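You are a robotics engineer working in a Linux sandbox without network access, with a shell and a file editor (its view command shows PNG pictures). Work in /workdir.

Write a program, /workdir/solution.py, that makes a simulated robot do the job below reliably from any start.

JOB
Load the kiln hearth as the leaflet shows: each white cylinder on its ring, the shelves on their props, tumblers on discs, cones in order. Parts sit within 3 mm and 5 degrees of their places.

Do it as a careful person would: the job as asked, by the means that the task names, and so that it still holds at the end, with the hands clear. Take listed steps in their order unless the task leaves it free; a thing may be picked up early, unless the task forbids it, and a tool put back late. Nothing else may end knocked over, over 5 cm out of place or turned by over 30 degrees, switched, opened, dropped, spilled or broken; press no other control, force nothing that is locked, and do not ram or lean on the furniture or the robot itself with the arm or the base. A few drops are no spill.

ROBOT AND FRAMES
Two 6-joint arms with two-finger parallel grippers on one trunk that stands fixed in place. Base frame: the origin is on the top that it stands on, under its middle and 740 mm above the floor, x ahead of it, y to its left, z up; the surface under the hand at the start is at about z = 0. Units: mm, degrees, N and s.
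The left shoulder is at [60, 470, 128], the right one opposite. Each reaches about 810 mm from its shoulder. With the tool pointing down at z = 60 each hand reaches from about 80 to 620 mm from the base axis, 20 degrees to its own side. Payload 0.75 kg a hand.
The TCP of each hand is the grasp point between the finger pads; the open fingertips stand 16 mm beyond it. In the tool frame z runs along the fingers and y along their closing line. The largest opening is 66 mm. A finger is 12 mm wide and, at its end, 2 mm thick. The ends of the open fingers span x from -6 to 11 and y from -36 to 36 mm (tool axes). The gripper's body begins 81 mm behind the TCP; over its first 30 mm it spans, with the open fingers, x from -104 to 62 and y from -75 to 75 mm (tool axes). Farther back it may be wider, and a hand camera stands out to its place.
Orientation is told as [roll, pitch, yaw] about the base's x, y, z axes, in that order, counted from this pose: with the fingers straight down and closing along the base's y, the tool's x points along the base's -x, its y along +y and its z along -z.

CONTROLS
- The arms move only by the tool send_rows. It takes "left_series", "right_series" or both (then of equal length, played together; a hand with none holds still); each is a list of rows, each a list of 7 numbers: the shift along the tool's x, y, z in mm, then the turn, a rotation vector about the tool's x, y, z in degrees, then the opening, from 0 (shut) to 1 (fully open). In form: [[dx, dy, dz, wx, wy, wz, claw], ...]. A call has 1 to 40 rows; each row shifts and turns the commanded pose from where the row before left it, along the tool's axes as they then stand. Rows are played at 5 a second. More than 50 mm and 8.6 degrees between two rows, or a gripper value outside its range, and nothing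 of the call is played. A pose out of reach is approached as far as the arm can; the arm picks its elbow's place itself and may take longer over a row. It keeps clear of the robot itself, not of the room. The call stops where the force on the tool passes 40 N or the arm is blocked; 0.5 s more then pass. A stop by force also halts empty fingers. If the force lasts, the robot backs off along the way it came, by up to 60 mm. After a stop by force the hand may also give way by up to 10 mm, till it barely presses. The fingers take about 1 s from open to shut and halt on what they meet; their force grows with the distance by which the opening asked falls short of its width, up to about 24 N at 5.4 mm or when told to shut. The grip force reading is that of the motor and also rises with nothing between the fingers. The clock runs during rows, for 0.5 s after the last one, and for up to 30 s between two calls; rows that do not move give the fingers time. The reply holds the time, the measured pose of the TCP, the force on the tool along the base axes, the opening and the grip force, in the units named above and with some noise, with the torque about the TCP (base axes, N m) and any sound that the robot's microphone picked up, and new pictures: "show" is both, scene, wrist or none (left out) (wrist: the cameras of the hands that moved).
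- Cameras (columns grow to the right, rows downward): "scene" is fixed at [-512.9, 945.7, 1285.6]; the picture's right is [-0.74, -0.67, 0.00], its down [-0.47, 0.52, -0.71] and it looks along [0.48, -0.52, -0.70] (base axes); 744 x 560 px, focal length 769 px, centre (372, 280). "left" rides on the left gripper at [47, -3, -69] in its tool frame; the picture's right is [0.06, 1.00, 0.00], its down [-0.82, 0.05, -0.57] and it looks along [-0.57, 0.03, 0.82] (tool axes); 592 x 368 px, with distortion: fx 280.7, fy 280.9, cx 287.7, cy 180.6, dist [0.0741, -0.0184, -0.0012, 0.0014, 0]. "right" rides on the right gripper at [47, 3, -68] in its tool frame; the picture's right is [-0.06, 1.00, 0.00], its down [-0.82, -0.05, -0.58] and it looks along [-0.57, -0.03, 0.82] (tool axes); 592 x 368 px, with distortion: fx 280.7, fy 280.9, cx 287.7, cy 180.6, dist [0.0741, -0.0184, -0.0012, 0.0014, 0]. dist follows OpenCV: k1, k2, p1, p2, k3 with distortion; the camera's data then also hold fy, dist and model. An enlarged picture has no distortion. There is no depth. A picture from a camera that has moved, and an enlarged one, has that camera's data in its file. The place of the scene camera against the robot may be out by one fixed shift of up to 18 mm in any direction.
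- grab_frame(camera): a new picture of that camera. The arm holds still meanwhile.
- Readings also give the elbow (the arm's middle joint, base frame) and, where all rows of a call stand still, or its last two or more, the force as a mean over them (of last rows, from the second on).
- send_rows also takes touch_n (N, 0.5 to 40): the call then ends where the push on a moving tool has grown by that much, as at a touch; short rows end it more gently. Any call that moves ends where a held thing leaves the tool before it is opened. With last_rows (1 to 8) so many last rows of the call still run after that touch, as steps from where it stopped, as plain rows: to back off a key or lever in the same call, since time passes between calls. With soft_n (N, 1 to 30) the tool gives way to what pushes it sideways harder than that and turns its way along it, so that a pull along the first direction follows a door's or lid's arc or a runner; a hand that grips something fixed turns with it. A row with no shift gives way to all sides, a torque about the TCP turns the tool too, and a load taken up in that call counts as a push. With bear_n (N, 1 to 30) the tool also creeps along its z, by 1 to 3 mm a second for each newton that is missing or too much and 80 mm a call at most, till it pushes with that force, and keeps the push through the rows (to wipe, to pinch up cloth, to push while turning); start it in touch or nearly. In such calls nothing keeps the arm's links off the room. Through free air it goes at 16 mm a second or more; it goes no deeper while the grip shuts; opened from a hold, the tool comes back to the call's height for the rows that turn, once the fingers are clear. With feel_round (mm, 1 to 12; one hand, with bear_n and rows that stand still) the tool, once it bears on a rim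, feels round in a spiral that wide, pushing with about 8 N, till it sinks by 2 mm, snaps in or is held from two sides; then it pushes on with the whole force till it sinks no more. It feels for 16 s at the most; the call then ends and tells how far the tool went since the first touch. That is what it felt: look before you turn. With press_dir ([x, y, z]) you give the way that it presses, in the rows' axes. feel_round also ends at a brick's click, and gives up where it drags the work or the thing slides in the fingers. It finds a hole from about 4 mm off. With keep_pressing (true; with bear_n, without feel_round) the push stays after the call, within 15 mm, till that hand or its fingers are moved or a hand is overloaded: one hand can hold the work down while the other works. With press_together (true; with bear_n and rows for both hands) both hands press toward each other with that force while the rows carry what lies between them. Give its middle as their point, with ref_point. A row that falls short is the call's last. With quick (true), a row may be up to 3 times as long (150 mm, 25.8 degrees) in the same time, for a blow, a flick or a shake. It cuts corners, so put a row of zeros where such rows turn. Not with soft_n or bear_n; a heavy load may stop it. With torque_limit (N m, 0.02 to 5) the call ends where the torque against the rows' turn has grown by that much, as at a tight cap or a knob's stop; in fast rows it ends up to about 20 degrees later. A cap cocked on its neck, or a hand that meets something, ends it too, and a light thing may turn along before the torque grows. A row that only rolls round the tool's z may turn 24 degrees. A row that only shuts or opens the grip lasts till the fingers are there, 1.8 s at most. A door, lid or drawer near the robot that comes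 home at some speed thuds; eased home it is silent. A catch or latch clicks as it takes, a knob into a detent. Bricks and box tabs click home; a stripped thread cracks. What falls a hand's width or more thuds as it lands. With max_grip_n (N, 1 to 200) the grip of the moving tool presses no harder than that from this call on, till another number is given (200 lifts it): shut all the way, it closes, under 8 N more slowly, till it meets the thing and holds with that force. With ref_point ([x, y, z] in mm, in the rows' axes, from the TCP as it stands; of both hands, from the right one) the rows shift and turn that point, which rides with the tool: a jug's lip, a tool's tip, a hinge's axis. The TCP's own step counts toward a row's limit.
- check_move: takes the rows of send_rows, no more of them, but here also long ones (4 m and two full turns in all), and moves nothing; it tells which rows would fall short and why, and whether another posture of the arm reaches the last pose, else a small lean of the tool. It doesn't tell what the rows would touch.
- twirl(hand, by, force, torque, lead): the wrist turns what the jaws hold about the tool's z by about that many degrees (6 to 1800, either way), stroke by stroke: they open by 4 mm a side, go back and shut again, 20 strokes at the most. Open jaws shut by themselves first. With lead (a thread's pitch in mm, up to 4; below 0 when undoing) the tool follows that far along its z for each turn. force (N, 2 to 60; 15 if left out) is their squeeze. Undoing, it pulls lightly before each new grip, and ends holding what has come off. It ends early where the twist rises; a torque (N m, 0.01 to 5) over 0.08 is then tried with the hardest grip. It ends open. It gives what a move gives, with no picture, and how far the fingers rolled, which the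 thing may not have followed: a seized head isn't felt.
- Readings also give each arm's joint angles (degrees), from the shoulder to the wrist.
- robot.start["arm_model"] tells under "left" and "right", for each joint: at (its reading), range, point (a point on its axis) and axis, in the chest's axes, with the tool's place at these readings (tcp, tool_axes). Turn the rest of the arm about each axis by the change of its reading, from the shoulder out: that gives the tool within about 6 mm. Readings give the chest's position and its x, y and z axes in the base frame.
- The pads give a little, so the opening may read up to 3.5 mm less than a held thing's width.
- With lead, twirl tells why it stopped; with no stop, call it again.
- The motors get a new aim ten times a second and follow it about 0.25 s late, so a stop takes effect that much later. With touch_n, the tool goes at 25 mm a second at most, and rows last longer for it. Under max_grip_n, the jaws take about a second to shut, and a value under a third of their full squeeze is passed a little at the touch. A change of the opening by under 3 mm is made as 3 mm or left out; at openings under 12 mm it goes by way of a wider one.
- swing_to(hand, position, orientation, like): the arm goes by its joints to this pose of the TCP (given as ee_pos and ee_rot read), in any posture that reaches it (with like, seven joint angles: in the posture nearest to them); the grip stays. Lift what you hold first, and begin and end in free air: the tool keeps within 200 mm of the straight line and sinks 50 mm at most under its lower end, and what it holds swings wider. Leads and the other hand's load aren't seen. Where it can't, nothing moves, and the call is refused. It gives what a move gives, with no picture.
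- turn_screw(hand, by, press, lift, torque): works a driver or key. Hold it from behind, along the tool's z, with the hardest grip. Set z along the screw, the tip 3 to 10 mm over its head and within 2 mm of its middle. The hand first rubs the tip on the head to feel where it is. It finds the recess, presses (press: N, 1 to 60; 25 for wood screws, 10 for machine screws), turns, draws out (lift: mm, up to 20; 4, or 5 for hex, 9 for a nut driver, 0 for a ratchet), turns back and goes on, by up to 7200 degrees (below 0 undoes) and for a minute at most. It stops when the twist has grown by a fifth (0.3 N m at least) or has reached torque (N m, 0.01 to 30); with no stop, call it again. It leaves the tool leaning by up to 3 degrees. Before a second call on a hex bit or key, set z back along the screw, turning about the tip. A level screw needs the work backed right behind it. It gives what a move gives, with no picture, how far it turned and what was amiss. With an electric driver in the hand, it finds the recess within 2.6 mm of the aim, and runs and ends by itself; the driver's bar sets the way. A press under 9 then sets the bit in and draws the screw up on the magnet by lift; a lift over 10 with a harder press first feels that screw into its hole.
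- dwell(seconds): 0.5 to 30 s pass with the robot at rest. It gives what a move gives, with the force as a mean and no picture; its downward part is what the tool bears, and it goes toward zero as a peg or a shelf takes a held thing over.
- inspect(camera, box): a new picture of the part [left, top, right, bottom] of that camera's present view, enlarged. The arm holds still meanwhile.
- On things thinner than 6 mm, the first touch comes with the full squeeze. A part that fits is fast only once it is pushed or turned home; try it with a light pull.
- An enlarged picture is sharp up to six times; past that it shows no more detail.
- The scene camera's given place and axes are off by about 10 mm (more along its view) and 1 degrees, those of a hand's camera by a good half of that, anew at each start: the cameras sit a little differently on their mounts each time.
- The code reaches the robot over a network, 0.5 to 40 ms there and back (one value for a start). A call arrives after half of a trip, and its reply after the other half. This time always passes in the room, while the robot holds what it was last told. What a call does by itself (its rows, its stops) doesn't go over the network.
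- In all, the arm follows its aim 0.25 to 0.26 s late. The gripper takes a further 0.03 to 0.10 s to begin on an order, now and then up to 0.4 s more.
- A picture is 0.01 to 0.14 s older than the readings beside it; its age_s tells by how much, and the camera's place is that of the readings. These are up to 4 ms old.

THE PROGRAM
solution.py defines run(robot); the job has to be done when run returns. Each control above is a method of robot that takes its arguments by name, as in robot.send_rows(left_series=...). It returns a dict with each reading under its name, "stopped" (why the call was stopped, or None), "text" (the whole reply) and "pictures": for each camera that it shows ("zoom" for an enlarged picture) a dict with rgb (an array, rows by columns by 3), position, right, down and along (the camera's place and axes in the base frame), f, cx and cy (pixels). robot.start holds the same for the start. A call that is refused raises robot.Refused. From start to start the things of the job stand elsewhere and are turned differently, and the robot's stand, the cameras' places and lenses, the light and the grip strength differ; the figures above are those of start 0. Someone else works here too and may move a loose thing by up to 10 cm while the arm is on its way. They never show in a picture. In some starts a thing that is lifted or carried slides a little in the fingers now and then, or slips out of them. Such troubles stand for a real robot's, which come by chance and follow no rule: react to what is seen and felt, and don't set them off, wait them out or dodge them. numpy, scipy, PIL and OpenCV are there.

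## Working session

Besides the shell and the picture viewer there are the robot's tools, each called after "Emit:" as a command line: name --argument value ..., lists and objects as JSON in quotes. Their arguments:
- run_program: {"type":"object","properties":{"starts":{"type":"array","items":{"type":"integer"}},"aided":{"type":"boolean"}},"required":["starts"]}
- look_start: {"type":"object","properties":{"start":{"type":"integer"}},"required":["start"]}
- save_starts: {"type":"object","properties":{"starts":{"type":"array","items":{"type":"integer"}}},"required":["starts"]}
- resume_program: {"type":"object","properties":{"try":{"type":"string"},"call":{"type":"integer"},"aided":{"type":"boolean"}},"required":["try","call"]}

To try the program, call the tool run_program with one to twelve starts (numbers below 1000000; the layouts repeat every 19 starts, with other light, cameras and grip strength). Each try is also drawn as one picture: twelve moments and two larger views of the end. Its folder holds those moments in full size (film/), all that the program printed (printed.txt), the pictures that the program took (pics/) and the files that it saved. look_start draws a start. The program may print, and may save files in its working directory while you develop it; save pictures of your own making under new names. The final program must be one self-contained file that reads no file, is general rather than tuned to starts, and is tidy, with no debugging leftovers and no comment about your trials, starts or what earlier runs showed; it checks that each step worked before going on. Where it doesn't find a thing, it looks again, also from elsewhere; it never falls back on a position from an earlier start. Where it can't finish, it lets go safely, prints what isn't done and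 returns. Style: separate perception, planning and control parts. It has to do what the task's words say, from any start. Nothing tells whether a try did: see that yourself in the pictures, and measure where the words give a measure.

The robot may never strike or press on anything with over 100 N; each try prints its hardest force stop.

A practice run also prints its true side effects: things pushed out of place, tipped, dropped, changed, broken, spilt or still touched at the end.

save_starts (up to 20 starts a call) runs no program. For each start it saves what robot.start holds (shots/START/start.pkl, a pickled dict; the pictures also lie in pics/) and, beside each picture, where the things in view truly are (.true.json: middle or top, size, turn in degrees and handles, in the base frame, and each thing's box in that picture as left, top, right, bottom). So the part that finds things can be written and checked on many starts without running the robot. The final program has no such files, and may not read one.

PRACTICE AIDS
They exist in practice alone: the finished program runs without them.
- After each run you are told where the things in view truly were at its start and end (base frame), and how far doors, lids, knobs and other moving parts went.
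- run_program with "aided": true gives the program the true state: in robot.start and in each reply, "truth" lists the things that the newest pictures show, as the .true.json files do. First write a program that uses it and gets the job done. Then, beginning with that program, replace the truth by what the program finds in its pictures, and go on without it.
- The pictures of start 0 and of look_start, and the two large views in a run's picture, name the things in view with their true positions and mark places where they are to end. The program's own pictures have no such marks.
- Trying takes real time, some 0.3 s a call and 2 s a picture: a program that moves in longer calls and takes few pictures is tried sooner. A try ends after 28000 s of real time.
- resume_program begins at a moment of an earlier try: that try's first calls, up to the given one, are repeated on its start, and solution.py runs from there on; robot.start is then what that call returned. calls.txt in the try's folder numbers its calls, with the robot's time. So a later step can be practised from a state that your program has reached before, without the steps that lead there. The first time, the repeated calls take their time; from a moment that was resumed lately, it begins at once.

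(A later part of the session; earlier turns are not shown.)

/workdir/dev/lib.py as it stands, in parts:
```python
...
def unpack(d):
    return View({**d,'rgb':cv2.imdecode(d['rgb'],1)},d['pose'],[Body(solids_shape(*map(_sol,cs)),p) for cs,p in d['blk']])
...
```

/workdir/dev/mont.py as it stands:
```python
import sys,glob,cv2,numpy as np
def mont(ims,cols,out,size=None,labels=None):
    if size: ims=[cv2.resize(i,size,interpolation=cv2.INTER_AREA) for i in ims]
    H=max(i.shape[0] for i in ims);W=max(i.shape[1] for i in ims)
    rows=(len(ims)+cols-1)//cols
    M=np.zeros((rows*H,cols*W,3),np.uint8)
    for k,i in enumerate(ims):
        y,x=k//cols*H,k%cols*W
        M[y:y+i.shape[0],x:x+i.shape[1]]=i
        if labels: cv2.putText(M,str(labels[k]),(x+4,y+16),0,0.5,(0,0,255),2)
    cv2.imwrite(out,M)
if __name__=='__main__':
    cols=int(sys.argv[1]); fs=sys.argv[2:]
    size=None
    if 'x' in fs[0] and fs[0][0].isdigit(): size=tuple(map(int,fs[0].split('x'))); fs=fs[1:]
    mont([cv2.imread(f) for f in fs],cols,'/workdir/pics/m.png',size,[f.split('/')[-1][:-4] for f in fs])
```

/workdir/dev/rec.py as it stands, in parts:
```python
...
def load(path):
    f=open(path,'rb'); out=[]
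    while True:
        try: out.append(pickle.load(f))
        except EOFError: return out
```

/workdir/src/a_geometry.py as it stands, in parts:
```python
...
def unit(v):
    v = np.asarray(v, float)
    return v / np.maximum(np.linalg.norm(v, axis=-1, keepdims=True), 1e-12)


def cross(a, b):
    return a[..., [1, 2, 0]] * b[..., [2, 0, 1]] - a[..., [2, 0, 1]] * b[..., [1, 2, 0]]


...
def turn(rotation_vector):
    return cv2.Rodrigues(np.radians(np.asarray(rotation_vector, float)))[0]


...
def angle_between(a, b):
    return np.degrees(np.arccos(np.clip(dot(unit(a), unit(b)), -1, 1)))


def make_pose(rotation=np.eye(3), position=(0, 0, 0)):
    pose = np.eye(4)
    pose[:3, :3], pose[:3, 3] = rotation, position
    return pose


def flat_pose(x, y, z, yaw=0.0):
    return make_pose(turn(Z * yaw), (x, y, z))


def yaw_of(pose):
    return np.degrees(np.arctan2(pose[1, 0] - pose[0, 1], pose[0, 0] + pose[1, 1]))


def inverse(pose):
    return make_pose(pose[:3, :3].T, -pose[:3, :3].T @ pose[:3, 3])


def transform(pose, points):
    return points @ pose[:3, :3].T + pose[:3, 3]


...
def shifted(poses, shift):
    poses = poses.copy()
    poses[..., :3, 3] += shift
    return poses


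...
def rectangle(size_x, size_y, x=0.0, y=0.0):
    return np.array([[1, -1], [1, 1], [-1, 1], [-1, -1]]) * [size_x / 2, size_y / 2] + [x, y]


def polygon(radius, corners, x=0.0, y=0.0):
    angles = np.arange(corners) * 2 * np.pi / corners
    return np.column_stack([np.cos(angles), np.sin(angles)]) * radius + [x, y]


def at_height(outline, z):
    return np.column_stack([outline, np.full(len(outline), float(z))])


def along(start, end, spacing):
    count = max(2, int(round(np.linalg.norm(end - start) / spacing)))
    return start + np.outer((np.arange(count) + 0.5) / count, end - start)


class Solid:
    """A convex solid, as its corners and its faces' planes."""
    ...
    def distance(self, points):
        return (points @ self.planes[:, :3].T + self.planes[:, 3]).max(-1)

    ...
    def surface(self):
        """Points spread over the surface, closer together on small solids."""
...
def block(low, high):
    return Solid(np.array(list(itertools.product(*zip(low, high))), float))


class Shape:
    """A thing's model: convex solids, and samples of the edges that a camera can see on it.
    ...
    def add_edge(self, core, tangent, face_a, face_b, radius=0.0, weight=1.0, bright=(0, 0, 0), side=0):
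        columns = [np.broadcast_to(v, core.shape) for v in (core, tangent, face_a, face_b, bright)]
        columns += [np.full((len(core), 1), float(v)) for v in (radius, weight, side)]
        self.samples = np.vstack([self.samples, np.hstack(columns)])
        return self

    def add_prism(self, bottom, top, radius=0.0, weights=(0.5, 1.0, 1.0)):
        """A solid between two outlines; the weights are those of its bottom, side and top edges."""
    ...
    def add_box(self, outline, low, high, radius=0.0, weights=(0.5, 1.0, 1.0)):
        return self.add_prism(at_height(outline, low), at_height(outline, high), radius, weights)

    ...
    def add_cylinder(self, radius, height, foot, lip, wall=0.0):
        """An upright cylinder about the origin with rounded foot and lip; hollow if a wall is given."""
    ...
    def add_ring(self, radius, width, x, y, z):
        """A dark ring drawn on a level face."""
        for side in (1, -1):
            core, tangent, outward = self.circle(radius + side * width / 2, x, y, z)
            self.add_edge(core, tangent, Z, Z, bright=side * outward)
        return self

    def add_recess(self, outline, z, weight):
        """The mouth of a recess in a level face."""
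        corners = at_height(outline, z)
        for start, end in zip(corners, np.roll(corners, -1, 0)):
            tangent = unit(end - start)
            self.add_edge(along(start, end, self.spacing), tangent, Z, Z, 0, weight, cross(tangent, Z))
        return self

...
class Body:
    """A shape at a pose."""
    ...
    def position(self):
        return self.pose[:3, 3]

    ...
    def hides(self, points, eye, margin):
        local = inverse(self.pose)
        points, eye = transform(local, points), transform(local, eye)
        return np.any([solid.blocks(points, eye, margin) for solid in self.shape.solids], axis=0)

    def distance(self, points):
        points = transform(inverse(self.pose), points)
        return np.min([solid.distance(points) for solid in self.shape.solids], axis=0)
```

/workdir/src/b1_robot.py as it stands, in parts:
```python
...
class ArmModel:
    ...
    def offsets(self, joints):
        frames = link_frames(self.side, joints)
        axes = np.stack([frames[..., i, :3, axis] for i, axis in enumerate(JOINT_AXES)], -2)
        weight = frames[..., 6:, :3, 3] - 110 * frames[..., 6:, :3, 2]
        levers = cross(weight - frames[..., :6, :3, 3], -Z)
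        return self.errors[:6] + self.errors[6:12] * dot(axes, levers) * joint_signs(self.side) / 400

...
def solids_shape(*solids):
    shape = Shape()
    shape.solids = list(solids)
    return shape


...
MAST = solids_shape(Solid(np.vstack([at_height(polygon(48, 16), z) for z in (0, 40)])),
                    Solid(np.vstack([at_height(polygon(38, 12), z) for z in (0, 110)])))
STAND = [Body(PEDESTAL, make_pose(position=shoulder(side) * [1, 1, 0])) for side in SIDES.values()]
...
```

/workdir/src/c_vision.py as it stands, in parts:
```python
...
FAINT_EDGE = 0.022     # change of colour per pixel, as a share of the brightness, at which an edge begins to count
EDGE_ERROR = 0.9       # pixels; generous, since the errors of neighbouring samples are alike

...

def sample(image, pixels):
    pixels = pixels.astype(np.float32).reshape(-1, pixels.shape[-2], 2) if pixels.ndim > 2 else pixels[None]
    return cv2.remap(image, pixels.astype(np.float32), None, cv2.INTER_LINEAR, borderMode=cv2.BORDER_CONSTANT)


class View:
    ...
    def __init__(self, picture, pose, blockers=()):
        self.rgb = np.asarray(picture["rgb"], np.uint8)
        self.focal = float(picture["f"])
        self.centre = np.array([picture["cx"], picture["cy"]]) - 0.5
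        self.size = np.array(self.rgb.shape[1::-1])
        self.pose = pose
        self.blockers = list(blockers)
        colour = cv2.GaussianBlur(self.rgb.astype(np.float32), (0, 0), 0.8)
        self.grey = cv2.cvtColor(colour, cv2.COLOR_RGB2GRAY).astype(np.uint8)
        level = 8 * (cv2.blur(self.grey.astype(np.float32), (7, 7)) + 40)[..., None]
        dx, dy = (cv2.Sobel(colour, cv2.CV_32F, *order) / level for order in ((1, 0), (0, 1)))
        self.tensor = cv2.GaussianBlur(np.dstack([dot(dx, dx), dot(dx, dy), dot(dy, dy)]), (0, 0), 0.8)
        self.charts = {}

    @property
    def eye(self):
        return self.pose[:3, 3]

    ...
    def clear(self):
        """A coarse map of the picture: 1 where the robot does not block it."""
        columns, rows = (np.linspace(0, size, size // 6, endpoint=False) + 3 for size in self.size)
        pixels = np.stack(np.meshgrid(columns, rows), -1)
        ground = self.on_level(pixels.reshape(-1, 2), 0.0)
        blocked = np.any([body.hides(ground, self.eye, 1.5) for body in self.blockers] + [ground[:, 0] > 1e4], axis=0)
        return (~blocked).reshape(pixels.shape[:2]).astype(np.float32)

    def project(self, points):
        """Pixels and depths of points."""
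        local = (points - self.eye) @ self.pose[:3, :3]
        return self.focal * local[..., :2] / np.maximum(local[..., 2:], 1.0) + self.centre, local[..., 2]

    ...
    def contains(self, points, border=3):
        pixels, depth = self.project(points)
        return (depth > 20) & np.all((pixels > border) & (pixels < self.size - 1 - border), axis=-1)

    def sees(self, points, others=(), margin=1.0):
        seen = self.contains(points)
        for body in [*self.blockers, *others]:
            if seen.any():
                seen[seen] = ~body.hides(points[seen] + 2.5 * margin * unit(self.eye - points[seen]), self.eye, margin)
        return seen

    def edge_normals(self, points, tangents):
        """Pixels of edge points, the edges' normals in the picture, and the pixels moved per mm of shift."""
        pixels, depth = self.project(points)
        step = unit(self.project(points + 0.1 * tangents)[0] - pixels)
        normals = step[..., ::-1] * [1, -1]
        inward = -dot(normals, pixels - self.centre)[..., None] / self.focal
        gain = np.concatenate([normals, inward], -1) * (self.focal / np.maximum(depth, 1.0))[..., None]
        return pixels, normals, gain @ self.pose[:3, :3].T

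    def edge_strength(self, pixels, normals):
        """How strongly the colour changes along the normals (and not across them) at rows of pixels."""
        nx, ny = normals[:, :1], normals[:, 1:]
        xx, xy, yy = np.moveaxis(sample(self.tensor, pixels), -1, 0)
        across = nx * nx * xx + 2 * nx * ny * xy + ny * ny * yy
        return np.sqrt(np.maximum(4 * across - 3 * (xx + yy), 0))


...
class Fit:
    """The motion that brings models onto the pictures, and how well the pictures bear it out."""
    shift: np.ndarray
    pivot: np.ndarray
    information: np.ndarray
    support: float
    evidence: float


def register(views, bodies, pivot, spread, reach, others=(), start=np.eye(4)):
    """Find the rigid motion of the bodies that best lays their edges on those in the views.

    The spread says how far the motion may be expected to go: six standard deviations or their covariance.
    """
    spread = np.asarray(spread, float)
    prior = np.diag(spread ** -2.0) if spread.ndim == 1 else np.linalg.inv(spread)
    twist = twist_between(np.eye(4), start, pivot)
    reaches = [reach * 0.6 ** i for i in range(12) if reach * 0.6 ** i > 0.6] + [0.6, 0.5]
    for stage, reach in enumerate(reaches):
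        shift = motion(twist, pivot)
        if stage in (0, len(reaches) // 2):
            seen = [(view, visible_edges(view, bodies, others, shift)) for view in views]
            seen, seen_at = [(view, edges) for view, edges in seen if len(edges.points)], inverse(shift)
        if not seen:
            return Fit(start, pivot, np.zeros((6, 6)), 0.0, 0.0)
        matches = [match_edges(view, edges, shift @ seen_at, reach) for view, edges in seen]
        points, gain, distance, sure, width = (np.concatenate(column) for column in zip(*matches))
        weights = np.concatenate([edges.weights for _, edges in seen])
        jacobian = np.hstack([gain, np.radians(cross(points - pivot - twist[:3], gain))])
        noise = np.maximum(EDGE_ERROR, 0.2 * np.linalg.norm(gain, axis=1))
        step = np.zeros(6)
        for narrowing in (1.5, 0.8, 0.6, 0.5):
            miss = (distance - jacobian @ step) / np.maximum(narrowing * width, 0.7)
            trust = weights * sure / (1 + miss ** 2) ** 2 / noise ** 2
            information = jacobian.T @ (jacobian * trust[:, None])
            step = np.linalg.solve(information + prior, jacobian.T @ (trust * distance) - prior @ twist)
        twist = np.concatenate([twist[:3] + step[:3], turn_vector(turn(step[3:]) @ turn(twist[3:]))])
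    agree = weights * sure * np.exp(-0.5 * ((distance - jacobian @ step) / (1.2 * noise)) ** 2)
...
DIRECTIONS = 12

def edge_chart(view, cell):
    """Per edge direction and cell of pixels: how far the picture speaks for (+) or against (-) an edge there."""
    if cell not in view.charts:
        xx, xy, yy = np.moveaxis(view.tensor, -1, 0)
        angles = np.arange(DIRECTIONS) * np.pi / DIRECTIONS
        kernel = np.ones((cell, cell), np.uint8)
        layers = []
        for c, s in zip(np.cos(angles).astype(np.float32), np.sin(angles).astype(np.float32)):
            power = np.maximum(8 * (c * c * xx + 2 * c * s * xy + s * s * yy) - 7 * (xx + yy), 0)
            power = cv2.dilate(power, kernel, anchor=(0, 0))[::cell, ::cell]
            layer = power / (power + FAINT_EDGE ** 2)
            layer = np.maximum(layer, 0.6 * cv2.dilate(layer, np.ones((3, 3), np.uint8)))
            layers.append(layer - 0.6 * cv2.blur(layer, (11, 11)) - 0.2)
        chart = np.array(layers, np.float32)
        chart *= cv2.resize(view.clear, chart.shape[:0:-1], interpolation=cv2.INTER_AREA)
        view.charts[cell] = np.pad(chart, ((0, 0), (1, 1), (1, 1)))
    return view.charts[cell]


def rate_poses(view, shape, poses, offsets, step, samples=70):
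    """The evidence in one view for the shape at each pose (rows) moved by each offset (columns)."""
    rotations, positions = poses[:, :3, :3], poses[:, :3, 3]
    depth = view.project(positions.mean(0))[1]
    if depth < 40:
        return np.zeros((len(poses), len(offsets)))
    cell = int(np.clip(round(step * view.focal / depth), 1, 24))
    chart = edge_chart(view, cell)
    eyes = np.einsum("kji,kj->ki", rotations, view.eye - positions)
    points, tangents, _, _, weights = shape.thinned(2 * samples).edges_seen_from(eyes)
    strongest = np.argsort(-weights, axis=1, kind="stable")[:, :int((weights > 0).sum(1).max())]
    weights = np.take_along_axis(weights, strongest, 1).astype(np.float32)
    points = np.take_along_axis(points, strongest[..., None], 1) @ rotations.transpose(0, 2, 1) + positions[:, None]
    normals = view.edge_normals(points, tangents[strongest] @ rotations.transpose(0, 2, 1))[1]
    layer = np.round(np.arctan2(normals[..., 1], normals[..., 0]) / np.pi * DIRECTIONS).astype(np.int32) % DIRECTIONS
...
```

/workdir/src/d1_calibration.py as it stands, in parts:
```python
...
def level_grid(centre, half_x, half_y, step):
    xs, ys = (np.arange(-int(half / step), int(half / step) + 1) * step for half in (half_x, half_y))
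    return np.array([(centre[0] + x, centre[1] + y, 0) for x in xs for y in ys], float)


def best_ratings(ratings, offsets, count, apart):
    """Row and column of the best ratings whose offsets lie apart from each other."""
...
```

View /workdir/pics/m.png

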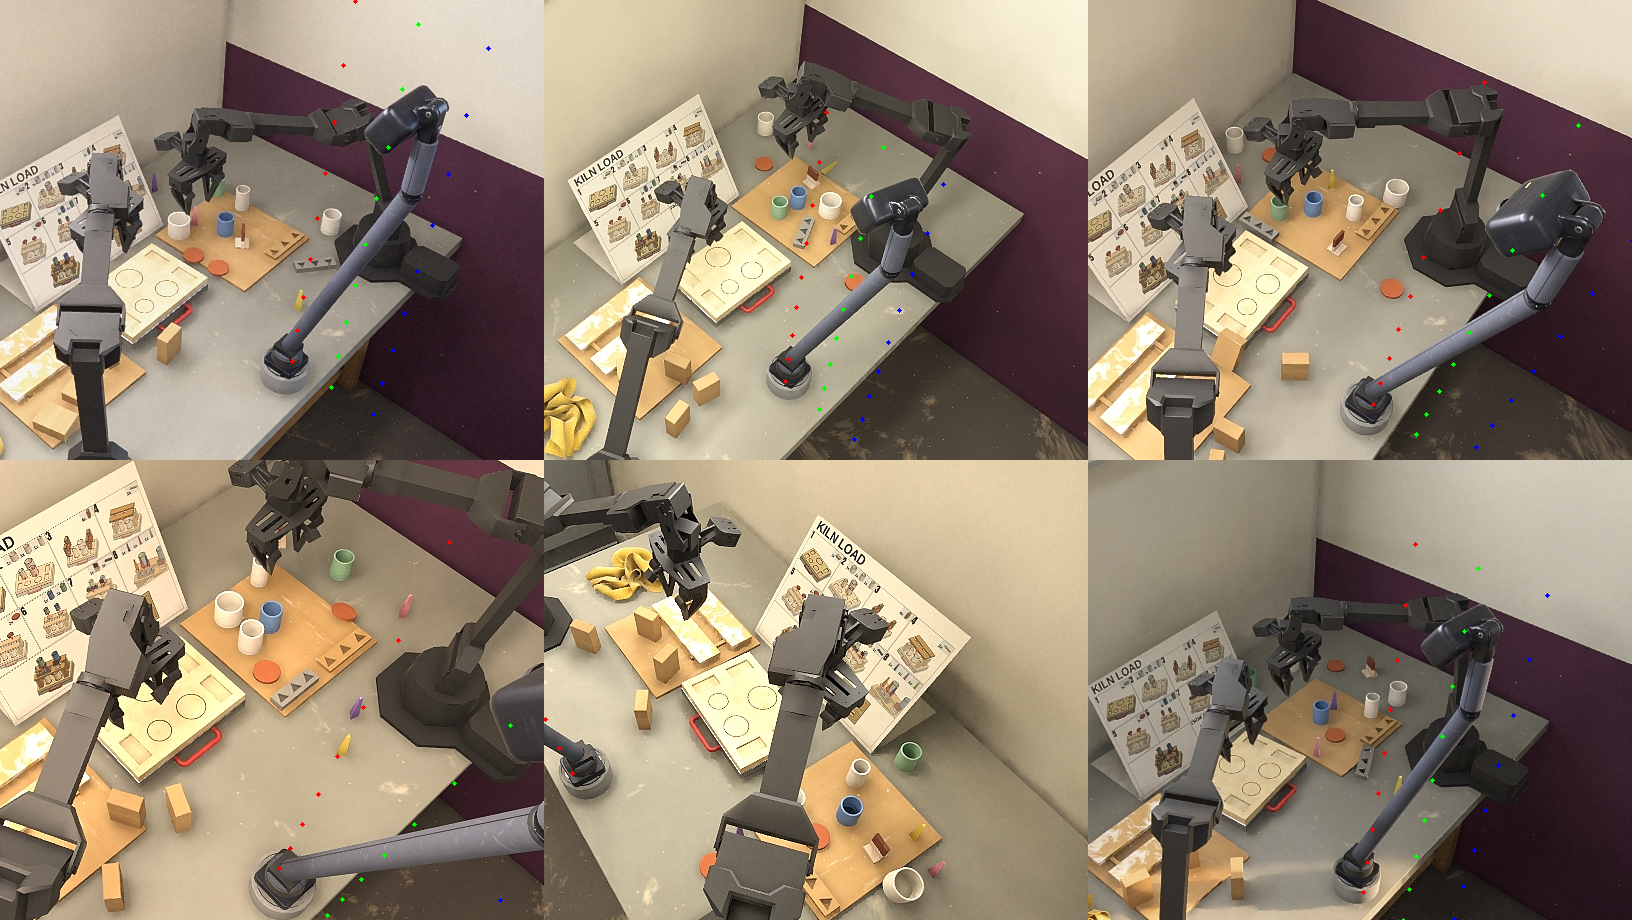

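```bash
cd /workdir; python - <<'E'
import re
p='src/b1_robot.py'; s=open(p).read()
s=s.replace("""                    Solid(np.vstack([at_height(polygon(38, 12), z) for z in (0, 110)])))""","""                    Solid(np.vstack([at_height(polygon(38, 12), z) for z in (0, 110)])),
                    Solid(np.vstack([at_height(polygon(26, 8), 80), at_height(polygon(26, 8, -160), 520)])),
                    block((-190, -70, 500), (-40, 70, 780)))""")
open(p,'w').write(s)
E
cat > src/b2_things.py <<'E'


# ======================================================================================================
# Models: the things of the job, and the leaflet's plan
# ======================================================================================================

HEARTH_TOP, POCKET_FLOOR = 46.0, 41.0
RINGS = {"wide": (31, 43, 0), "narrow": (21, -43, 40), "medium": (26, -43, -34)}
POCKETS = [(x, y) for x in (43, -43) for y in (94, -94)]
BOARD_TOP, SLAT_TOP = 9.0, 17.0
SOCKETS, SOCKET_FLOOR = (34, 0, -34), -3.0


def hearth_shape():
    """The hearth; its x points to the rear, its origin lies on the table under the plate's middle."""
    shape = Shape(3.0).add_box(rectangle(176, 250), 26, HEARTH_TOP, 0, (0, 1, 1))
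    for radius, x, y in RINGS.values():
        shape.add_ring(radius, 1.8, x, y, HEARTH_TOP)
    for x, y in POCKETS:
        shape.add_recess(rectangle(58.5, 30.4, x, y), HEARTH_TOP, 0.5)
    shape.solids += [block((-90, -127, 0), (90, 127, 26)), block((-120, -50, 5), (-90, 50, 22))]
    return shape


def plaque_shape():
    shape = Shape(2.0).add_box(rectangle(30, 100), -7, 7)
    for y in SOCKETS:
        shape.add_recess(polygon(13, 3, 0, y), 7, 1.0)
    return shape


def tile_shape():
    shape = Shape(2.0).add_box(rectangle(34, 36), -15, -10, 0.8)
    return shape.add_box(rectangle(6.6, 36.4), -10, 35, 1.0, (0, 1, 1))


def cone_shape():
    return Shape(2.0).add_prism(at_height(polygon(10.4, 3), -30), at_height(polygon(3.5, 3), 30), 0, (0.7, 1, 1))


def board_shape(with_rack):
    shape = Shape(5.0).add_box(rectangle(290, 260), 0, BOARD_TOP, 0.8, (0.3, 0, 1))
    if with_rack:
        shape.add_box(rectangle(34, 124, -116, -60), BOARD_TOP, 17, 0, (0.3, 0, 1))
    else:
        for y in (80, -80):
            shape.add_box(rectangle(160, 12, 58, y), BOARD_TOP, SLAT_TOP, 0, (0, 0, 0.3))
    return shape


def leaflet_shape():
    """The leaflet on its stand; the origin is the middle of its lower edge."""
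    side = np.array([[0, 0, 0], [188, 0, 0], [166, 0, 252]], float)
    shape = solids_shape(Solid(np.vstack([side + Y * 210, side - Y * 210])))
    corners = [side[0] + Y * 210, side[0] - Y * 210, side[2] - Y * 210, side[2] + Y * 210]
    face = unit(cross(corners[1] - corners[0], corners[2] - corners[1]))
    for start, end in zip(corners, corners[1:] + corners[:1]):
        tangent = unit(end - start)
        shape.add_edge(along(start, end, 6.0), tangent, face, face, bright=cross(face, tangent))
    return shape


HEARTH = hearth_shape()
BOARDS = {1: board_shape(False), -1: board_shape(True)}
LEAFLET = leaflet_shape()
TABLE = Body(solids_shape(block((-2000, -2000, -100), (2000, 2000, 0))), np.eye(4))


@dataclass(eq=False)
class Kind:
    """A kind of part, in the frame in which it is loaded: z up, x to the hearth's rear."""
    name: str
    shape: Shape
    tint: tuple            # log(red / green) and log(blue / green), less those of the grey table
    turns: int             # it looks the same after 1 / turns of a turn about its z; 0 for a round part
    rests: tuple = (-Z,)   # the directions that can point down when it lies at rest, the usual one first
    flips: bool = False    # it looks the same upside down

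    @cached_property
    def symmetries(self):
        count = self.turns or 24
        spins = [make_pose(turn(Z * 360 * i / count)) for i in range(count)]
        return np.array(spins + [spin @ make_pose(turn(X * 180)) for spin in spins if self.flips])

    def resting(self, down, x, y, level, yaw):
        """The pose in which it lies on a level with the given direction down."""
        axis = cross(down, -Z) if abs(down[2]) < 0.999 else X
        rotation = turn(Z * yaw) @ turn(unit(axis) * angle_between(down, -Z))
        return make_pose(rotation, (x, y, level + (self.shape.corners @ down).max()))

    def yaws(self, down, step):
        """The yaws at which it looks different, when it lies with the given direction down."""
        same = sum(angle_between(symmetry[:3, :3] @ down, down) < 1 for symmetry in self.symmetries)
        return np.linspace(0, 360 / same, 1 if same > 6 else int(np.ceil(360 / same / step)), endpoint=False)


def cup(name, diameter, height, tint):
    shape = Shape().add_cylinder(diameter / 2, height, 2.0, 1.5, 3.5)
    return Kind(name, shape, tint, 0, (-Z, X, Z))


def cone(name, tint):
    return Kind(name, cone_shape(), tint, 3, (-Z, unit([-60, 0, 3.45])))


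WHITE = (0.05, 0.0)
WIDE = cup("wide cylinder", 56, 48, WHITE)
MEDIUM = cup("medium cylinder", 46, 54, WHITE)
NARROW = cup("narrow cylinder", 36, 60, WHITE)
GREEN = cup("green tumbler", 42, 52, (-0.35, -0.15))
BLUE = cup("blue tumbler", 42, 52, (-0.35, 0.5))
PROP = Kind("prop", Shape().add_box(rectangle(54, 26), -37.5, 37.5, 0.5), (0.27, -0.4), 2, (-Z, Y, X), True)
SHELF = Kind("shelf", Shape(4.0).add_box(rectangle(58, 226), -5, 5), (0.1, -0.2), 2, flips=True)
DISC = Kind("disc", Shape().add_cylinder(26, 8, 1.0, 1.0), (0.7, -0.4), 0, flips=True)
PLAQUE = Kind("plaque", plaque_shape(), (0.02, 0.06), 1, (-Z, X, -X, Z))
TILE = Kind("tile", tile_shape(), (0.35, -0.1), 2, (-Z, unit([45, 0, 13.7]), Y))
YELLOW = cone("yellow cone", (0.15, -0.8))
PINK = cone("pink cone", (0.45, 0.1))
PURPLE = cone("purple cone", (0.15, 0.5))
KINDS = [WIDE, MEDIUM, NARROW, GREEN, BLUE, PROP, SHELF, DISC, PLAQUE, TILE, YELLOW, PINK, PURPLE]
COUNTS = {kind: {PROP: 4, SHELF: 2, DISC: 2}.get(kind, 1) for kind in KINDS}


@dataclass(eq=False)
class Part(Body):
    """A body of a kind."""
    kind: Kind = None


def part(kind, pose):
    return Part(kind.shape, pose, kind)
E
cat > dev/truth.py <<'E'
import re,ast,numpy as np
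def truth(layout):
    t=open('/workdir/layouts.txt').read().split('== ')[1+layout].split('\n')[1:]
    out=[]
    for l in t:
        m=re.match(r'\s+([a-z ]+) (\[.*?\]) (\[.*?\]) (\S+) (\S+) (\[.*?\])',l)
        if m: out.append((m[1],np.array(ast.literal_eval(m[2])),float(m[4]),float(m[5]),ast.literal_eval(m[6])))
    return out
E
cat > dev/t1.py <<'E'
from lib import *
from truth import truth
K={'cone plaque':[PLAQUE],'dipped tumbler':[GREEN],'firing disc':[DISC],'kiln shelf':[SHELF],'medium porcelain cylinder':[MEDIUM],'narrow porcelain cylinder':[NARROW],'wide porcelain cylinder':[WIDE],'shelf prop':[PROP],'witness cone':[YELLOW]}
def tint(rgb): 
    l=np.log(np.asarray(rgb,float)+8); return np.stack([l[...,0]-l[...,1],l[...,2]-l[...,1],l[...,1]],-1)
R={}
for s in [0,1,2,3,4,5,6,7,8,9,11,12,13,14,15,16]:
    S=pickle.load(open(f'/workdir/data/s{s}.pkl','rb'))
    groups=[[unpack(d) for d in S['scene']],[unpack(d) for w in S['wrist'][:4] for d in w],[unpack(d) for w in S['wrist'][4:] for d in w]]
    G=level_grid((340,0),330,640,12)
    line=f'{s}'
    for gi,vs in enumerate(groups):
        T=[]
        for v in vs:
            ok=v.sees(G)
            if ok.any(): T.append(tint(sample(v.rgb,v.project(G[ok])[0])[0]))
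        A=np.vstack(T); m=np.median(A,0)
        for w in (.15,.08,.05,.05): m[:2]=A[np.linalg.norm(A[:,:2]-m[:2],axis=1)<w,:2].mean(0)
        near=np.linalg.norm(A[:,:2]-m[:2],axis=1)<.06; m[2]=np.median(A[near,2])
        line+=f' {m} {near.mean():.2f}'
        for name,c,yaw,tilt,zr in truth(s):
            if name not in K or tilt>1: continue
            cs=[]
            for v in vs:
                p=c+np.array([0,0,(zr[1]-zr[0])*(.5 if zr[1]-zr[0]<20 else -.15)]) 
                if v.sees(p[None])[0]: cs.append(tint(sample(v.rgb,v.project(p[None])[0])[0,0])-m)
            if cs: R.setdefault(name,[]).append(np.median(cs,0))
    print(line)
for n,v in R.items():
    v=np.array(v)
    if n in('dipped tumbler','witness cone'):
        from scipy.cluster.vq import kmeans2
        c,l=kmeans2(v[:,:2],5,minit='++',seed=1)
        for i in range(5): print(n,(l==i).sum(),np.percentile(v[l==i],[10,50,90],axis=0).T.ravel())
    else: print(n,len(v),np.percentile(v,[10,50,90],axis=0).T.ravel())
E
cd dev; python t1.py
```

```text
0 [ 0.06 -0.09  5.03] 0.62 [ 0.05 -0.08  5.2 ] 0.55 [ 0.04 -0.08  4.98] 0.60
1 [ 0.05 -0.16  5.12] 0.56 [ 0.07 -0.17  5.15] 0.55 [ 0.06 -0.15  5.1 ] 0.53
2 [ 0.08 -0.15  5.15] 0.61 [ 0.06 -0.12  5.18] 0.53 [ 0.09 -0.14  5.02] 0.59
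3 [ 0.06 -0.12  5.06] 0.58 [ 0.02 -0.1   5.03] 0.63 [-0.05 -0.11  4.96] 0.52
4 [ 0.04 -0.14  5.06] 0.57 [ 0.11 -0.16  5.  ] 0.57 [ 0.08 -0.15  4.89] 0.53
5 [ 0.11 -0.17  5.12] 0.62 [ 0.12 -0.18  5.22] 0.53 [ 0.07 -0.16  5.11] 0.55
6 [ 0.09 -0.21  4.91] 0.64 [ 0.08 -0.19  4.88] 0.53 [ 0.09 -0.19  4.82] 0.58
7 [ 0.11 -0.19  5.19] 0.59 [ 0.04 -0.17  5.04] 0.55 [ 0.06 -0.18  5.29] 0.54
8 [ 0.09 -0.14  5.07] 0.62 [ 0.08 -0.13  5.16] 0.57 [ 0.11 -0.13  5.04] 0.59
9 [ 0.07 -0.17  5.14] 0.57 [ 0.11 -0.17  5.12] 0.57 [ 0.09 -0.17  4.98] 0.58
11 [ 0.05 -0.11  5.02] 0.61 [ 0.03 -0.1   5.09] 0.61 [ 0.03 -0.11  4.93] 0.56
12 [ 0.09 -0.18  4.84] 0.60 [ 0.07 -0.14  4.98] 0.53 [ 0.07 -0.17  4.9 ] 0.55
13 [ 0.03 -0.1   4.84] 0.55 [ 0.01 -0.09  4.91] 0.47 [ 0.02 -0.11  4.9 ] 0.50
14 [ 0.05 -0.11  4.52] 0.63 [ 0.05 -0.11  5.01] 0.64 [ 0.02 -0.09  4.93] 0.56
15 [ 0.08 -0.19  5.08] 0.54 [ 0.08 -0.19  5.17] 0.63 [ 0.06 -0.17  4.98] 0.59
16 [ 0.05 -0.09  5.24] 0.69 [ 0.03 -0.07  5.3 ] 0.63 [ 0.05 -0.11  5.05] 0.61
cone plaque 29 [ 0.01  0.02  0.04 -0.02  0.01  0.04 -1.07 -0.55 -0.07]
dipped tumbler 7 [-0.35 -0.32 -0.29  0.41  0.46  0.49 -1.01 -0.9  -0.64]
dipped tumbler 3 [-0.06  0.02  0.02 -0.06 -0.   -0.   -0.24  0.09  0.11]
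dipped tumbler 25 [-0.24 -0.22 -0.2   0.29  0.32  0.34 -0.47 -0.18 -0.07]
dipped tumbler 34 [-0.25 -0.21 -0.16 -0.21 -0.15 -0.12 -0.42 -0.09  0.11]
dipped tumbler 5 [-0.18 -0.16 -0.14  0.23  0.23  0.26 -0.66 -0.63 -0.58]
firing disc 75 [ 0.5   0.52  0.55 -0.33 -0.31 -0.29 -0.57 -0.34 -0.23]
kiln shelf 68 [-0.05  0.03  0.1  -0.16 -0.09 -0.03  0.3   0.38  0.46]
medium porcelain cylinder 35 [ 0.01  0.04  0.07 -0.07 -0.01  0.01 -0.31  0.15  0.33]
narrow porcelain cylinder 31 [ 0.03  0.04  0.08 -0.07 -0.03 -0.   -0.3   0.07  0.3 ]
shelf prop 120 [ 0.15  0.21  0.25 -0.35 -0.31 -0.25 -0.46 -0.26  0.22]
wide porcelain cylinder 33 [-0.04  0.03  0.06 -0.05 -0.01  0.07 -0.09  0.14  0.37]
witness cone 11 [ 0.14  0.15  0.25 -0.9  -0.83 -0.79 -0.43 -0.27  0.02]
witness cone 2 [-0.03 -0.01  0.01 -0.01  0.02  0.05 -0.39 -0.13  0.12]
witness cone 11 [ 0.4   0.43  0.5   0.05  0.11  0.15 -0.65 -0.32 -0.27]
witness cone 1 [-0.26 -0.26 -0.26  0.38  0.38  0.38 -0.44 -0.44 -0.44]
witness cone 22 [ 0.09  0.1   0.13 -0.76 -0.73 -0.66 -0.21  0.06  0.15]
```

```bash
cd /workdir; python - <<'E'
p='src/c_vision.py'; s=open(p).read()
s=s.replace('''        self.blockers = list(blockers)
        colour''','''        self.blockers = list(blockers)
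        self.neutral = np.zeros(2)
        colour''')
s=s.replace('''        self.tensor = cv2.GaussianBlur(np.dstack([dot(dx, dx), dot(dx, dy), dot(dy, dy)]), (0, 0), 0.8)
        self.charts = {}
''','''        tensor = cv2.GaussianBlur(np.dstack([dot(dx, dx), dot(dx, dy), dot(dy, dy)]), (0, 0), 0.8)
        largest = np.maximum(np.maximum(tensor[..., :1], tensor[..., 2:]) / TENSOR_UNIT / 32000, 1)
        self.tensor = np.round(tensor / TENSOR_UNIT / largest).astype(np.int16)
        self.charts = {}
''')
s=s.replace('''EDGE_ERROR = 0.9 ''','''TENSOR_UNIT = np.float32(2e-6)
EDGE_ERROR = 0.9 ''')
s=s.replace("np.moveaxis(sample(self.tensor, pixels), -1, 0)","np.moveaxis(sample(self.tensor, pixels) * TENSOR_UNIT, -1, 0)")
s=s.replace('''def sample(image, pixels):
    pixels = pixels.astype(np.float32).reshape(-1, pixels.shape[-2], 2) if pixels.ndim > 2 else pixels[None]
    return cv2.remap(image, pixels.astype(np.float32), None, cv2.INTER_LINEAR, borderMode=cv2.BORDER_CONSTANT)
''','''def sample(image, pixels):
    """The image's values at rows of pixels."""
    return cv2.remap(image, pixels.astype(np.float32), None, cv2.INTER_LINEAR, borderMode=cv2.BORDER_CONSTANT)
''')
s=s.replace('''    def edge_normals(self''','''    def tints(self, points):
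        """The colours at points in the picture, whatever their brightness and the camera's cast."""
        columns, rows = np.round(self.project(points)[0]).astype(int).T
        rgb = sum(self.rgb[rows + i, columns + j].astype(np.float32) for i in (-1, 1) for j in (-1, 1))
        logs = np.log(rgb / 4 + 8)
        return logs[:, [0, 2]] - logs[:, [1]] - self.neutral

    def edge_normals(self''')
s=s.replace('''def register(views, bodies, pivot, spread, reach, others=(), start=np.eye(4)):''','''def register(views, bodies, pivot, spread, reach, others=(), start=np.eye(4), play=0.2):''')
s=s.replace('''    The spread says how far the motion may be expected to go: six standard deviations or their covariance.
''','''    The spread says how far the motion may be expected to go: six standard deviations or their covariance.
    The play says by how many mm the views and the models may disagree.
''')
s=s.replace('''if reach * 0.6 ** i > 0.6] + [0.6, 0.5]''','''if reach * 0.6 ** i > 3 * play] + [3 * play, 2.5 * play]''')
s=s.replace("noise = np.maximum(EDGE_ERROR, 0.2 * np.linalg.norm(gain, axis=1))","noise = np.maximum(EDGE_ERROR, play * np.linalg.norm(gain, axis=1))")
s=s.replace('''    evidence: float

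''','''    evidence: float

    @property
    def merit(self):
        """The evidence for the models, less that against them."""
        return self.evidence * (1 - 0.35 / max(self.support, 0.01))

''')
i=s.index('def edge_chart'); j=s.index('def rate_poses')
s=s[:i]+'''def edge_chart(view, cell):
    """Per edge direction and cell of pixels: how far the picture speaks for (+) or against (-) an edge there."""
    if "powers" not in view.charts:
        angles = np.arange(DIRECTIONS) * np.pi / DIRECTIONS
        mixes = np.column_stack([8 * np.cos(angles) ** 2 - 7, 8 * np.sin(2 * angles), 8 * np.sin(angles) ** 2 - 7])
        view.charts["powers"] = [cv2.transform(view.tensor, mix[None]) for mix in mixes]
    if cell not in view.charts:
        layers = []
        for power in view.charts["powers"]:
            power = cv2.dilate(power, np.ones((cell, cell), np.uint8), anchor=(0, 0))[::cell, ::cell]
            power = np.maximum(power, 0) * TENSOR_UNIT
            layer = power / (power + FAINT_EDGE ** 2)
            layer = np.maximum(layer, 0.6 * cv2.dilate(layer, np.ones((3, 3), np.uint8)))
            layers.append(layer - 0.6 * cv2.blur(layer, (11, 11)) - 0.2)
        chart = np.array(layers, np.float32)
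        chart *= cv2.resize(view.clear, chart.shape[:0:-1], interpolation=cv2.INTER_AREA)
        view.charts[cell] = np.pad(chart, ((0, 0), (1, 1), (1, 1)))
    return view.charts[cell]


'''+s[j:]
s=s.replace("cell = int(np.clip(round(step * view.focal / depth), 1, 24))","cell = int(np.clip(round(step * view.focal / depth), 2, 24))")
open(p,'w').write(s)
E
cat > src/d2_finder.py <<'E'


# ======================================================================================================
# Perception: finding the fixtures and the parts
# ======================================================================================================

WORKTOP = (np.array([340.0, 0.0]), 390.0, 760.0)   # the middle and the half sizes of the area to search


def balance_colours(views):
    """Take the commonest colour on the table, in the views of one camera, as its neutral grey."""
    grid = level_grid(*WORKTOP, 12)
    tints = np.vstack([view.tints(grid[view.sees(grid)]) + view.neutral for view in views])
    neutral = np.median(tints, 0)
    for width in (0.15, 0.08, 0.05, 0.05):
        neutral = np.average(tints, 0, np.exp(-(np.linalg.norm(tints - neutral, axis=1) / width) ** 4) + 1e-9)
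    for view in views:
        view.neutral = neutral
    return neutral


def likeness(tints, tint):
    """How well colours match one whose saturation may vary with the light, from 0 to 1."""
    miss, hue = tints - tint, unit(tint)
    paler = miss @ hue
    square = (dot(miss, miss) - paler ** 2) / 0.085 ** 2 + (paler / (0.075 + 0.25 * np.linalg.norm(tint))) ** 2
    return np.exp(-0.5 * square)


def colour_match(views, thing, others):
    """How well the pictures show the part's colour where it is supposed to be."""
    solid = thing.shape.solids[-1]
    points = transform(thing.pose, solid.centre + 0.7 * (solid.surface[::3] - solid.centre))
    tints = [view.tints(points[view.sees(points, others)]) for view in views]
    return likeness(np.vstack(tints), thing.kind.tint).mean() if sum(map(len, tints)) else 0.0


def showing(views, body, others=(), most=8):
    """The views that show the body best."""
    points = np.vstack([body.corners[::max(1, len(body.corners) // 10)], body.position])
    near = [view for view in views if view.contains(points).any()]
    worth = np.array([view.sees(points, others).mean() * (view.focal / np.linalg.norm(view.eye - body.position)) ** 0.5
                      for view in near])
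    return [near[index] for index in np.argsort(-worth)[:most] if worth[index] > 0]


class Scan:
    """A shape's turns, tried at a patch of places, and the evidence for each."""

    def __init__(self, shape, poses, offsets, step, kind=None):
        middle = offsets.mean(0)
        self.shape, self.step, self.kind = shape, step, kind
        self.poses, self.offsets = shifted(poses, middle), offsets - middle
        self.ratings = np.zeros((len(poses), len(offsets)))

    def add(self, view, others, samples):
        landmarks = transform(self.poses[0], np.vstack([np.zeros(3), self.shape.corners[::3]]))
        if view.contains(landmarks, -20).any():
            if not any(body.hides(landmarks, view.eye, -3).all() for body in others):
                self.ratings += rate_poses(view, self.shape, self.poses, self.offsets, self.step, samples)


def patches(places, size):
    keys = np.floor(places / [size, size, 1]) @ [1, 1e3, 1e6]
    return [places[keys == key] for key in np.unique(keys)]


def best_poses(scans, count, apart):
    """The best rated poses of the scans that lie apart from each other."""
    if not scans:
        return []
    poses = np.concatenate([shifted(scan.poses[scan.ratings.argmax(0)], scan.offsets) for scan in scans])
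    ratings = np.concatenate([scan.ratings.max(0) for scan in scans])
    return [poses[column] for _, column in best_ratings(ratings[None], poses[:, :3, 3], count, apart)]


def run_scans(views, scans, others, samples):
    for view in views:
        for scan in scans:
            scan.add(view, others, samples)
        view.charts.clear()


def find_fixtures(views, wanted, hearth):
    """The level poses of large things, each given as its shape and the middle of the area where it may be."""
    poses = np.array([flat_pose(0, 0, 0, yaw) for yaw in np.arange(-12, 13, 3)])
    scans = [[Scan(shape, poses, patch, 8.0) for patch in patches(level_grid(middle, 140, 220, 8.0), 150)]
             for shape, middle in wanted]
    run_scans(views, sum(scans, []), (), 90)
    found = []
    for (shape, _), own in zip(wanted, scans):
        trials = [Body(shape, pose) for pose in best_poses(own, 4, 14)]
        fits = [register(showing(views, body, most=14), [body], body.position, (15, 15, 1, 0.2, 0.2, 3), 9, [hearth],
                         play=0.7) for body in trials]
        fit, body = max(zip(fits, trials), key=lambda pair: pair[0].merit)
        pose = fit.shift @ body.pose
        found.append((Body(shape, flat_pose(*pose[:2, 3], 0, yaw_of(pose))), fit))
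    return found


def resting_places(grid, supports):
    """The points of a level grid, raised to the top of what lies there; both levels near an edge."""
    places, covered = [], np.zeros(len(grid), bool)
    tops = [(transform(body.pose, solid.corners)[:, 2].max(), body, solid) for body in supports
            for solid in body.shape.solids if np.ptp(solid.corners, axis=0)[:2].min() > 28]
    for top, body, solid in sorted(tops, key=lambda entry: -entry[0]):
        inside = transform(inverse(body.pose), grid)
        inside[:, 2] = solid.centre[2]
        planes = solid.planes[np.abs(solid.planes[:, 2]) < 0.5]
        depth = (inside @ planes[:, :3].T + planes[:, 3]).max(1)
        places.append(grid[~covered & (depth < 5)] + Z * round(top))
        covered |= depth < -5
    return np.vstack([*places, grid[~covered]])


def busy(views, places):
    """Which places have edges near them in most views, unlike the bare table."""
    votes, seen = np.zeros(len(places)), np.zeros(len(places))
    for view in views:
        inside = np.flatnonzero(view.contains(places))
        if len(inside):
            pixels, depth = view.project(places[inside])
            edged = ((view.tensor[::2, ::2, 0] + view.tensor[::2, ::2, 2] * 1.0) * TENSOR_UNIT > FAINT_EDGE ** 2)
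            free = cv2.distanceTransform((~edged).astype(np.uint8), cv2.DIST_L2, 3)
            columns, rows = (pixels / 2).astype(int).T
            votes[inside] += 2 * free[rows, columns] * depth / view.focal < 30
            seen[inside] += 1
    return votes > 0.6 * seen


def part_scans(views, kinds, places, step):
    """Scans for every way that the kinds can lie, at those places where their colour shows."""
    scans, tints = [], {}
    for kind in kinds:
        for down in kind.rests:
            stride = np.degrees(1.6 * step / np.linalg.norm(kind.shape.corners, axis=1).max())
            stride = stride if abs(down[2]) < 0.9 else np.degrees(1.6 * step / np.abs(kind.shape.corners[:, :2]).max())
            poses = np.array([kind.resting(down, 0, 0, 0, yaw) for yaw in kind.yaws(down, min(stride, 20))])
            height = round(poses[0, 2, 3] / 4) * 4
            if height not in tints:
                points = places + Z * height
                insides = [np.flatnonzero(view.contains(points)) for view in views]
                tints[height] = (np.concatenate(insides),
                                 np.vstack([view.tints(points[inside]) for view, inside in zip(views, insides)]))
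            index, found = tints[height]
            votes = np.bincount(index, likeness(found, kind.tint) > 0.2, len(places))
            likely = votes > 0.3 * np.bincount(index, minlength=len(places))
            scans += [Scan(kind.shape, poses, patch, step, kind) for patch in patches(places[likely], 90)]
    return scans


@dataclass
class Candidate:
    part: Part
    fit: Fit
    colour: float

    @property
    def credible(self):
        return self.fit.support > 0.42 and self.colour > 0.3 and self.fit.evidence > 25


def examine(views, thing, others, reach=6.0, play=0.6):
    """Fit a part to the views: as it would lie on a level, or leaning if that fits clearly better."""
    views = showing(views, thing, others)
    fit = register(views, [thing], thing.position, (8, 8, 1.5, 0.8, 0.8, 12), reach, others, play=play)
    if fit.support > 0.25:
        leaning = register(views, [thing], thing.position, (8, 8, 5, 10, 10, 12), reach, others, fit.shift, play)
        if leaning.merit > fit.merit + 0.05 * fit.evidence:
            fit = leaning
    found = part(thing.kind, fit.shift @ thing.pose)
    return Candidate(found, fit, colour_match(views, found, others) if views else 0.0)


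def overlap(a, b, depth=4.0):
    """Whether two bodies reach into each other."""
    if np.linalg.norm(a.position - b.position) > 300:
        return False
    inner = [np.vstack([transform(body.pose, s.centre + (s.surface - s.centre) * share)
                        for s in body.shape.solids for share in (1.0, 0.5, 0.0)]) for body in (a, b)]
    thin = min(np.ptp(s.corners, axis=0).min() for body in (a, b) for s in body.shape.solids)
    return min(a.distance(inner[1]).min(), b.distance(inner[0]).min()) < -min(depth, 0.4 * thin)


def find_parts(views, missing, grid, supports, others, step=4.0):
    """Look over a grid of places for the missing parts (a count for each kind), among the others."""
    places = resting_places(grid, supports)
    places = places[np.min([body.distance(places + 4 * Z) for body in others], axis=0) > 0]
    places = places[busy(views, places + 10 * Z)]
    scans = part_scans(views, [kind for kind in missing if missing[kind]], places, step)
    run_scans(views, scans, [body for body in others if body.shape is LEAFLET], 45)
    candidates = []
    for kind, count in missing.items():
        own = [scan for scan in scans if scan.kind is kind]
        for down in kind.rests:
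            lying = [scan for scan in own if angle_between(scan.poses[0, :3, :3] @ down, -Z) < 1]
            tries = count + 3 if down is kind.rests[0] else count + 1
            candidates += [examine(views, part(kind, pose), others) for pose in best_poses(lying, tries, 16)]
    found, left = [], dict(missing)
    for candidate in sorted(candidates, key=lambda c: -c.fit.merit * c.colour):
        thing = candidate.part
        if left[thing.kind] and not any(overlap(thing, body) for body in [*others, *(c.part for c in found)]):
            if found and candidate.fit.support < 0.7:
                candidate = examine(views, thing, [*others, *(c.part for c in found)], 3.0)
            if candidate.credible:
                found.append(candidate)
                left[thing.kind] -= 1
    return found
E
python - <<'E'
p='/workdir/src/b2_things.py'; s=open(p).read()
s=s.replace("WHITE = (0.05, 0.0)","WHITE = (0.04, -0.02)").replace("(-0.35, -0.15))","(-0.21, -0.15))").replace("(-0.35, 0.5))","(-0.24, 0.34))").replace("(0.27, -0.4)","(0.21, -0.31)").replace("(0.1, -0.2), 2","(0.04, -0.11), 2").replace("(0.7, -0.4)","(0.52, -0.31)").replace("(0.02, 0.06)","(0.02, 0.01)").replace("(0.15, -0.8)","(0.12, -0.76)").replace("(0.45, 0.1)","(0.43, 0.11)").replace("(0.15, 0.5))","(0.2, 0.45))").replace("(0.35, -0.1)","(0.5, -0.08)")
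s=s.replace('''    shape = Shape(2.0).add_box(rectangle(34, 36), -15, -10, 0.8)
    return shape.add_box(rectangle(6.6, 36.4), -10, 35, 1.0, (0, 1, 1))''','''    shape = Shape(2.0).add_box(rectangle(34, 36), -35, -30, 0.8).add_box(rectangle(6, 36), -30, -15, 0.8, (0, 1, 0))
    return shape.add_box(rectangle(6.6, 36.6), -15, 15, 1.0)''')
open(p,'w').write(s)
E
cat > dev/f1.py <<'E'
from lib import *
from truth import truth
import resource
def load(s):
    S=pickle.load(open(f'/workdir/data/s{s}.pkl','rb'))
    groups=[[unpack(d) for d in S['scene']],[unpack(d) for w in S['wrist'][:4] for d in w],[unpack(d) for w in S['wrist'][4:] for d in w]]
    for g in groups: balance_colours(g)
    return S,sum(groups,[])
if __name__=='__main__':
  for s in map(int,sys.argv[1:]):
    t=time.time(); S,vs=load(s); H=Body(HEARTH,S['hearth']); t1=time.time()
    fx=find_fixtures(vs,[(BOARDS[1],H.position+[0,280,0]),(BOARDS[-1],H.position+[0,-280,0]),(LEAFLET,H.position+[160,0,0])],H); t2=time.time()
    print(s,'hearth',H.position[:2],*[f'{b.position[:2]} {yaw_of(b.pose):.1f} {f.support:.2f}' for b,f in fx])
    F=[b for b,f in fx]
    found=find_parts(vs,COUNTS,level_grid(*WORKTOP,4.0),F[:2]+[H],F+[H]+STAND); t3=time.time()
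    T=truth(s)
    for c in found:
        p=c.part; d=min(T,key=lambda x:np.linalg.norm(x[1]-p.position)); e=p.position-d[1]
        print(f'  {p.kind.name:16s}{p.position} tilt {angle_between(p.pose[:3,2],Z):.0f} sup {c.fit.support:.2f} ev {c.fit.evidence:.0f} col {c.colour:.2f}',(d[0],e,d[3]) if np.linalg.norm(e)<15 else '')
    print('  missing',[k.name for k in KINDS if sum(c.part.kind is k for c in found)<COUNTS[k]],f'time {t1-t:.1f} {t2-t1:.1f} {t3-t2:.1f}',resource.getrusage(0).ru_maxrss//1000)
    pickle.dump({'fix':[b.pose for b in F],'parts':[(c.part.kind.name,c.part.pose) for c in found]},open(f'/workdir/data/found{s}.pkl','wb'))
E
cd dev; python f1.py 0
```

```text
0 hearth [371.38  50.37] [359.94 327.45] 0.5 0.60 [ 363.72 -261.85] 0.6 0.56 [520.72  32.99] 0.4 0.75
  plaque          [ 154.3  -322.21    6.69] tilt 0 sup 0.76 ev 1356 col 0.97 ('cone plaque', array([ 6.3 , -0.21, -0.31]), 0.0)
  wide cylinder   [ 469.6  -176.17   33.19] tilt 0 sup 0.85 ev 707 col 0.85 ('wide porcelain cylinder', array([4.6 , 3.83, 0.19]), 0.0)
  narrow cylinder [ 421.53 -366.93   39.58] tilt 0 sup 0.88 ev 552 col 0.92 ('narrow porcelain cylinder', array([6.53, 3.07, 0.58]), 0.0)
  blue tumbler    [ 387.46 -259.22   35.15] tilt 0 sup 0.90 ev 619 col 0.80 ('dipped tumbler', array([5.46, 2.78, 0.15]), 0.0)
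  prop            [216.25 125.5   35.77] tilt 0 sup 0.81 ev 468 col 0.90 ('shelf prop', array([ 1.25,  0.5 , -2.23]), 0.0)
  disc            [ 384.31 -138.3    12.63] tilt 1 sup 0.84 ev 388 col 0.99 ('firing disc', array([ 4.31,  2.7 , -0.37]), 0.0)
  green tumbler   [ 509.3  -366.71   35.57] tilt 0 sup 0.80 ev 459 col 0.87 ('dipped tumbler', array([6.3 , 4.29, 0.57]), 0.0)
  disc            [ 311.29 -145.89   12.77] tilt 1 sup 0.81 ev 322 col 0.99 ('firing disc', array([ 4.29,  2.11, -0.23]), 0.0)
  yellow cone     [  97.74 -180.32   30.52] tilt 1 sup 0.79 ev 339 col 0.89 ('witness cone', array([ 2.74, -2.32,  0.52]), 0.0)
  prop            [298.69 232.79  45.42] tilt 1 sup 0.75 ev 320 col 0.94 ('shelf prop', array([ 0.69,  1.79, -1.58]), 0.0)
  purple cone     [ 643.4  -264.44   31.18] tilt 0 sup 0.80 ev 279 col 0.95 
  medium cylinder [ 206.93 -460.47   27.85] tilt 1 sup 0.86 ev 276 col 0.88 ('medium porcelain cylinder', array([7.93, 0.53, 0.85]), 0.0)
  pink cone       [ 463.   -228.53   40.33] tilt 1 sup 0.73 ev 326 col 0.82 
  shelf           [461.72 328.76  21.04] tilt 1 sup 0.84 ev 501 col 0.47 ('kiln shelf', array([-0.28,  3.76, -0.96]), 0.0)
  prop            [248.37 416.56  20.43] tilt 90 sup 0.70 ev 341 col 0.79 ('shelf prop', array([-1.63,  1.56, -1.57]), 90.0)
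  prop            [272.2  325.74  21.22] tilt 91 sup 0.77 ev 274 col 0.81 ('shelf prop', array([ 0.2 ,  2.74, -0.78]), 90.0)
  tile            [ 327.43 -254.98   47.49] tilt 2 sup 0.64 ev 620 col 0.35 
  missing ['shelf'] time 1.1 3.5 86.2 550
```

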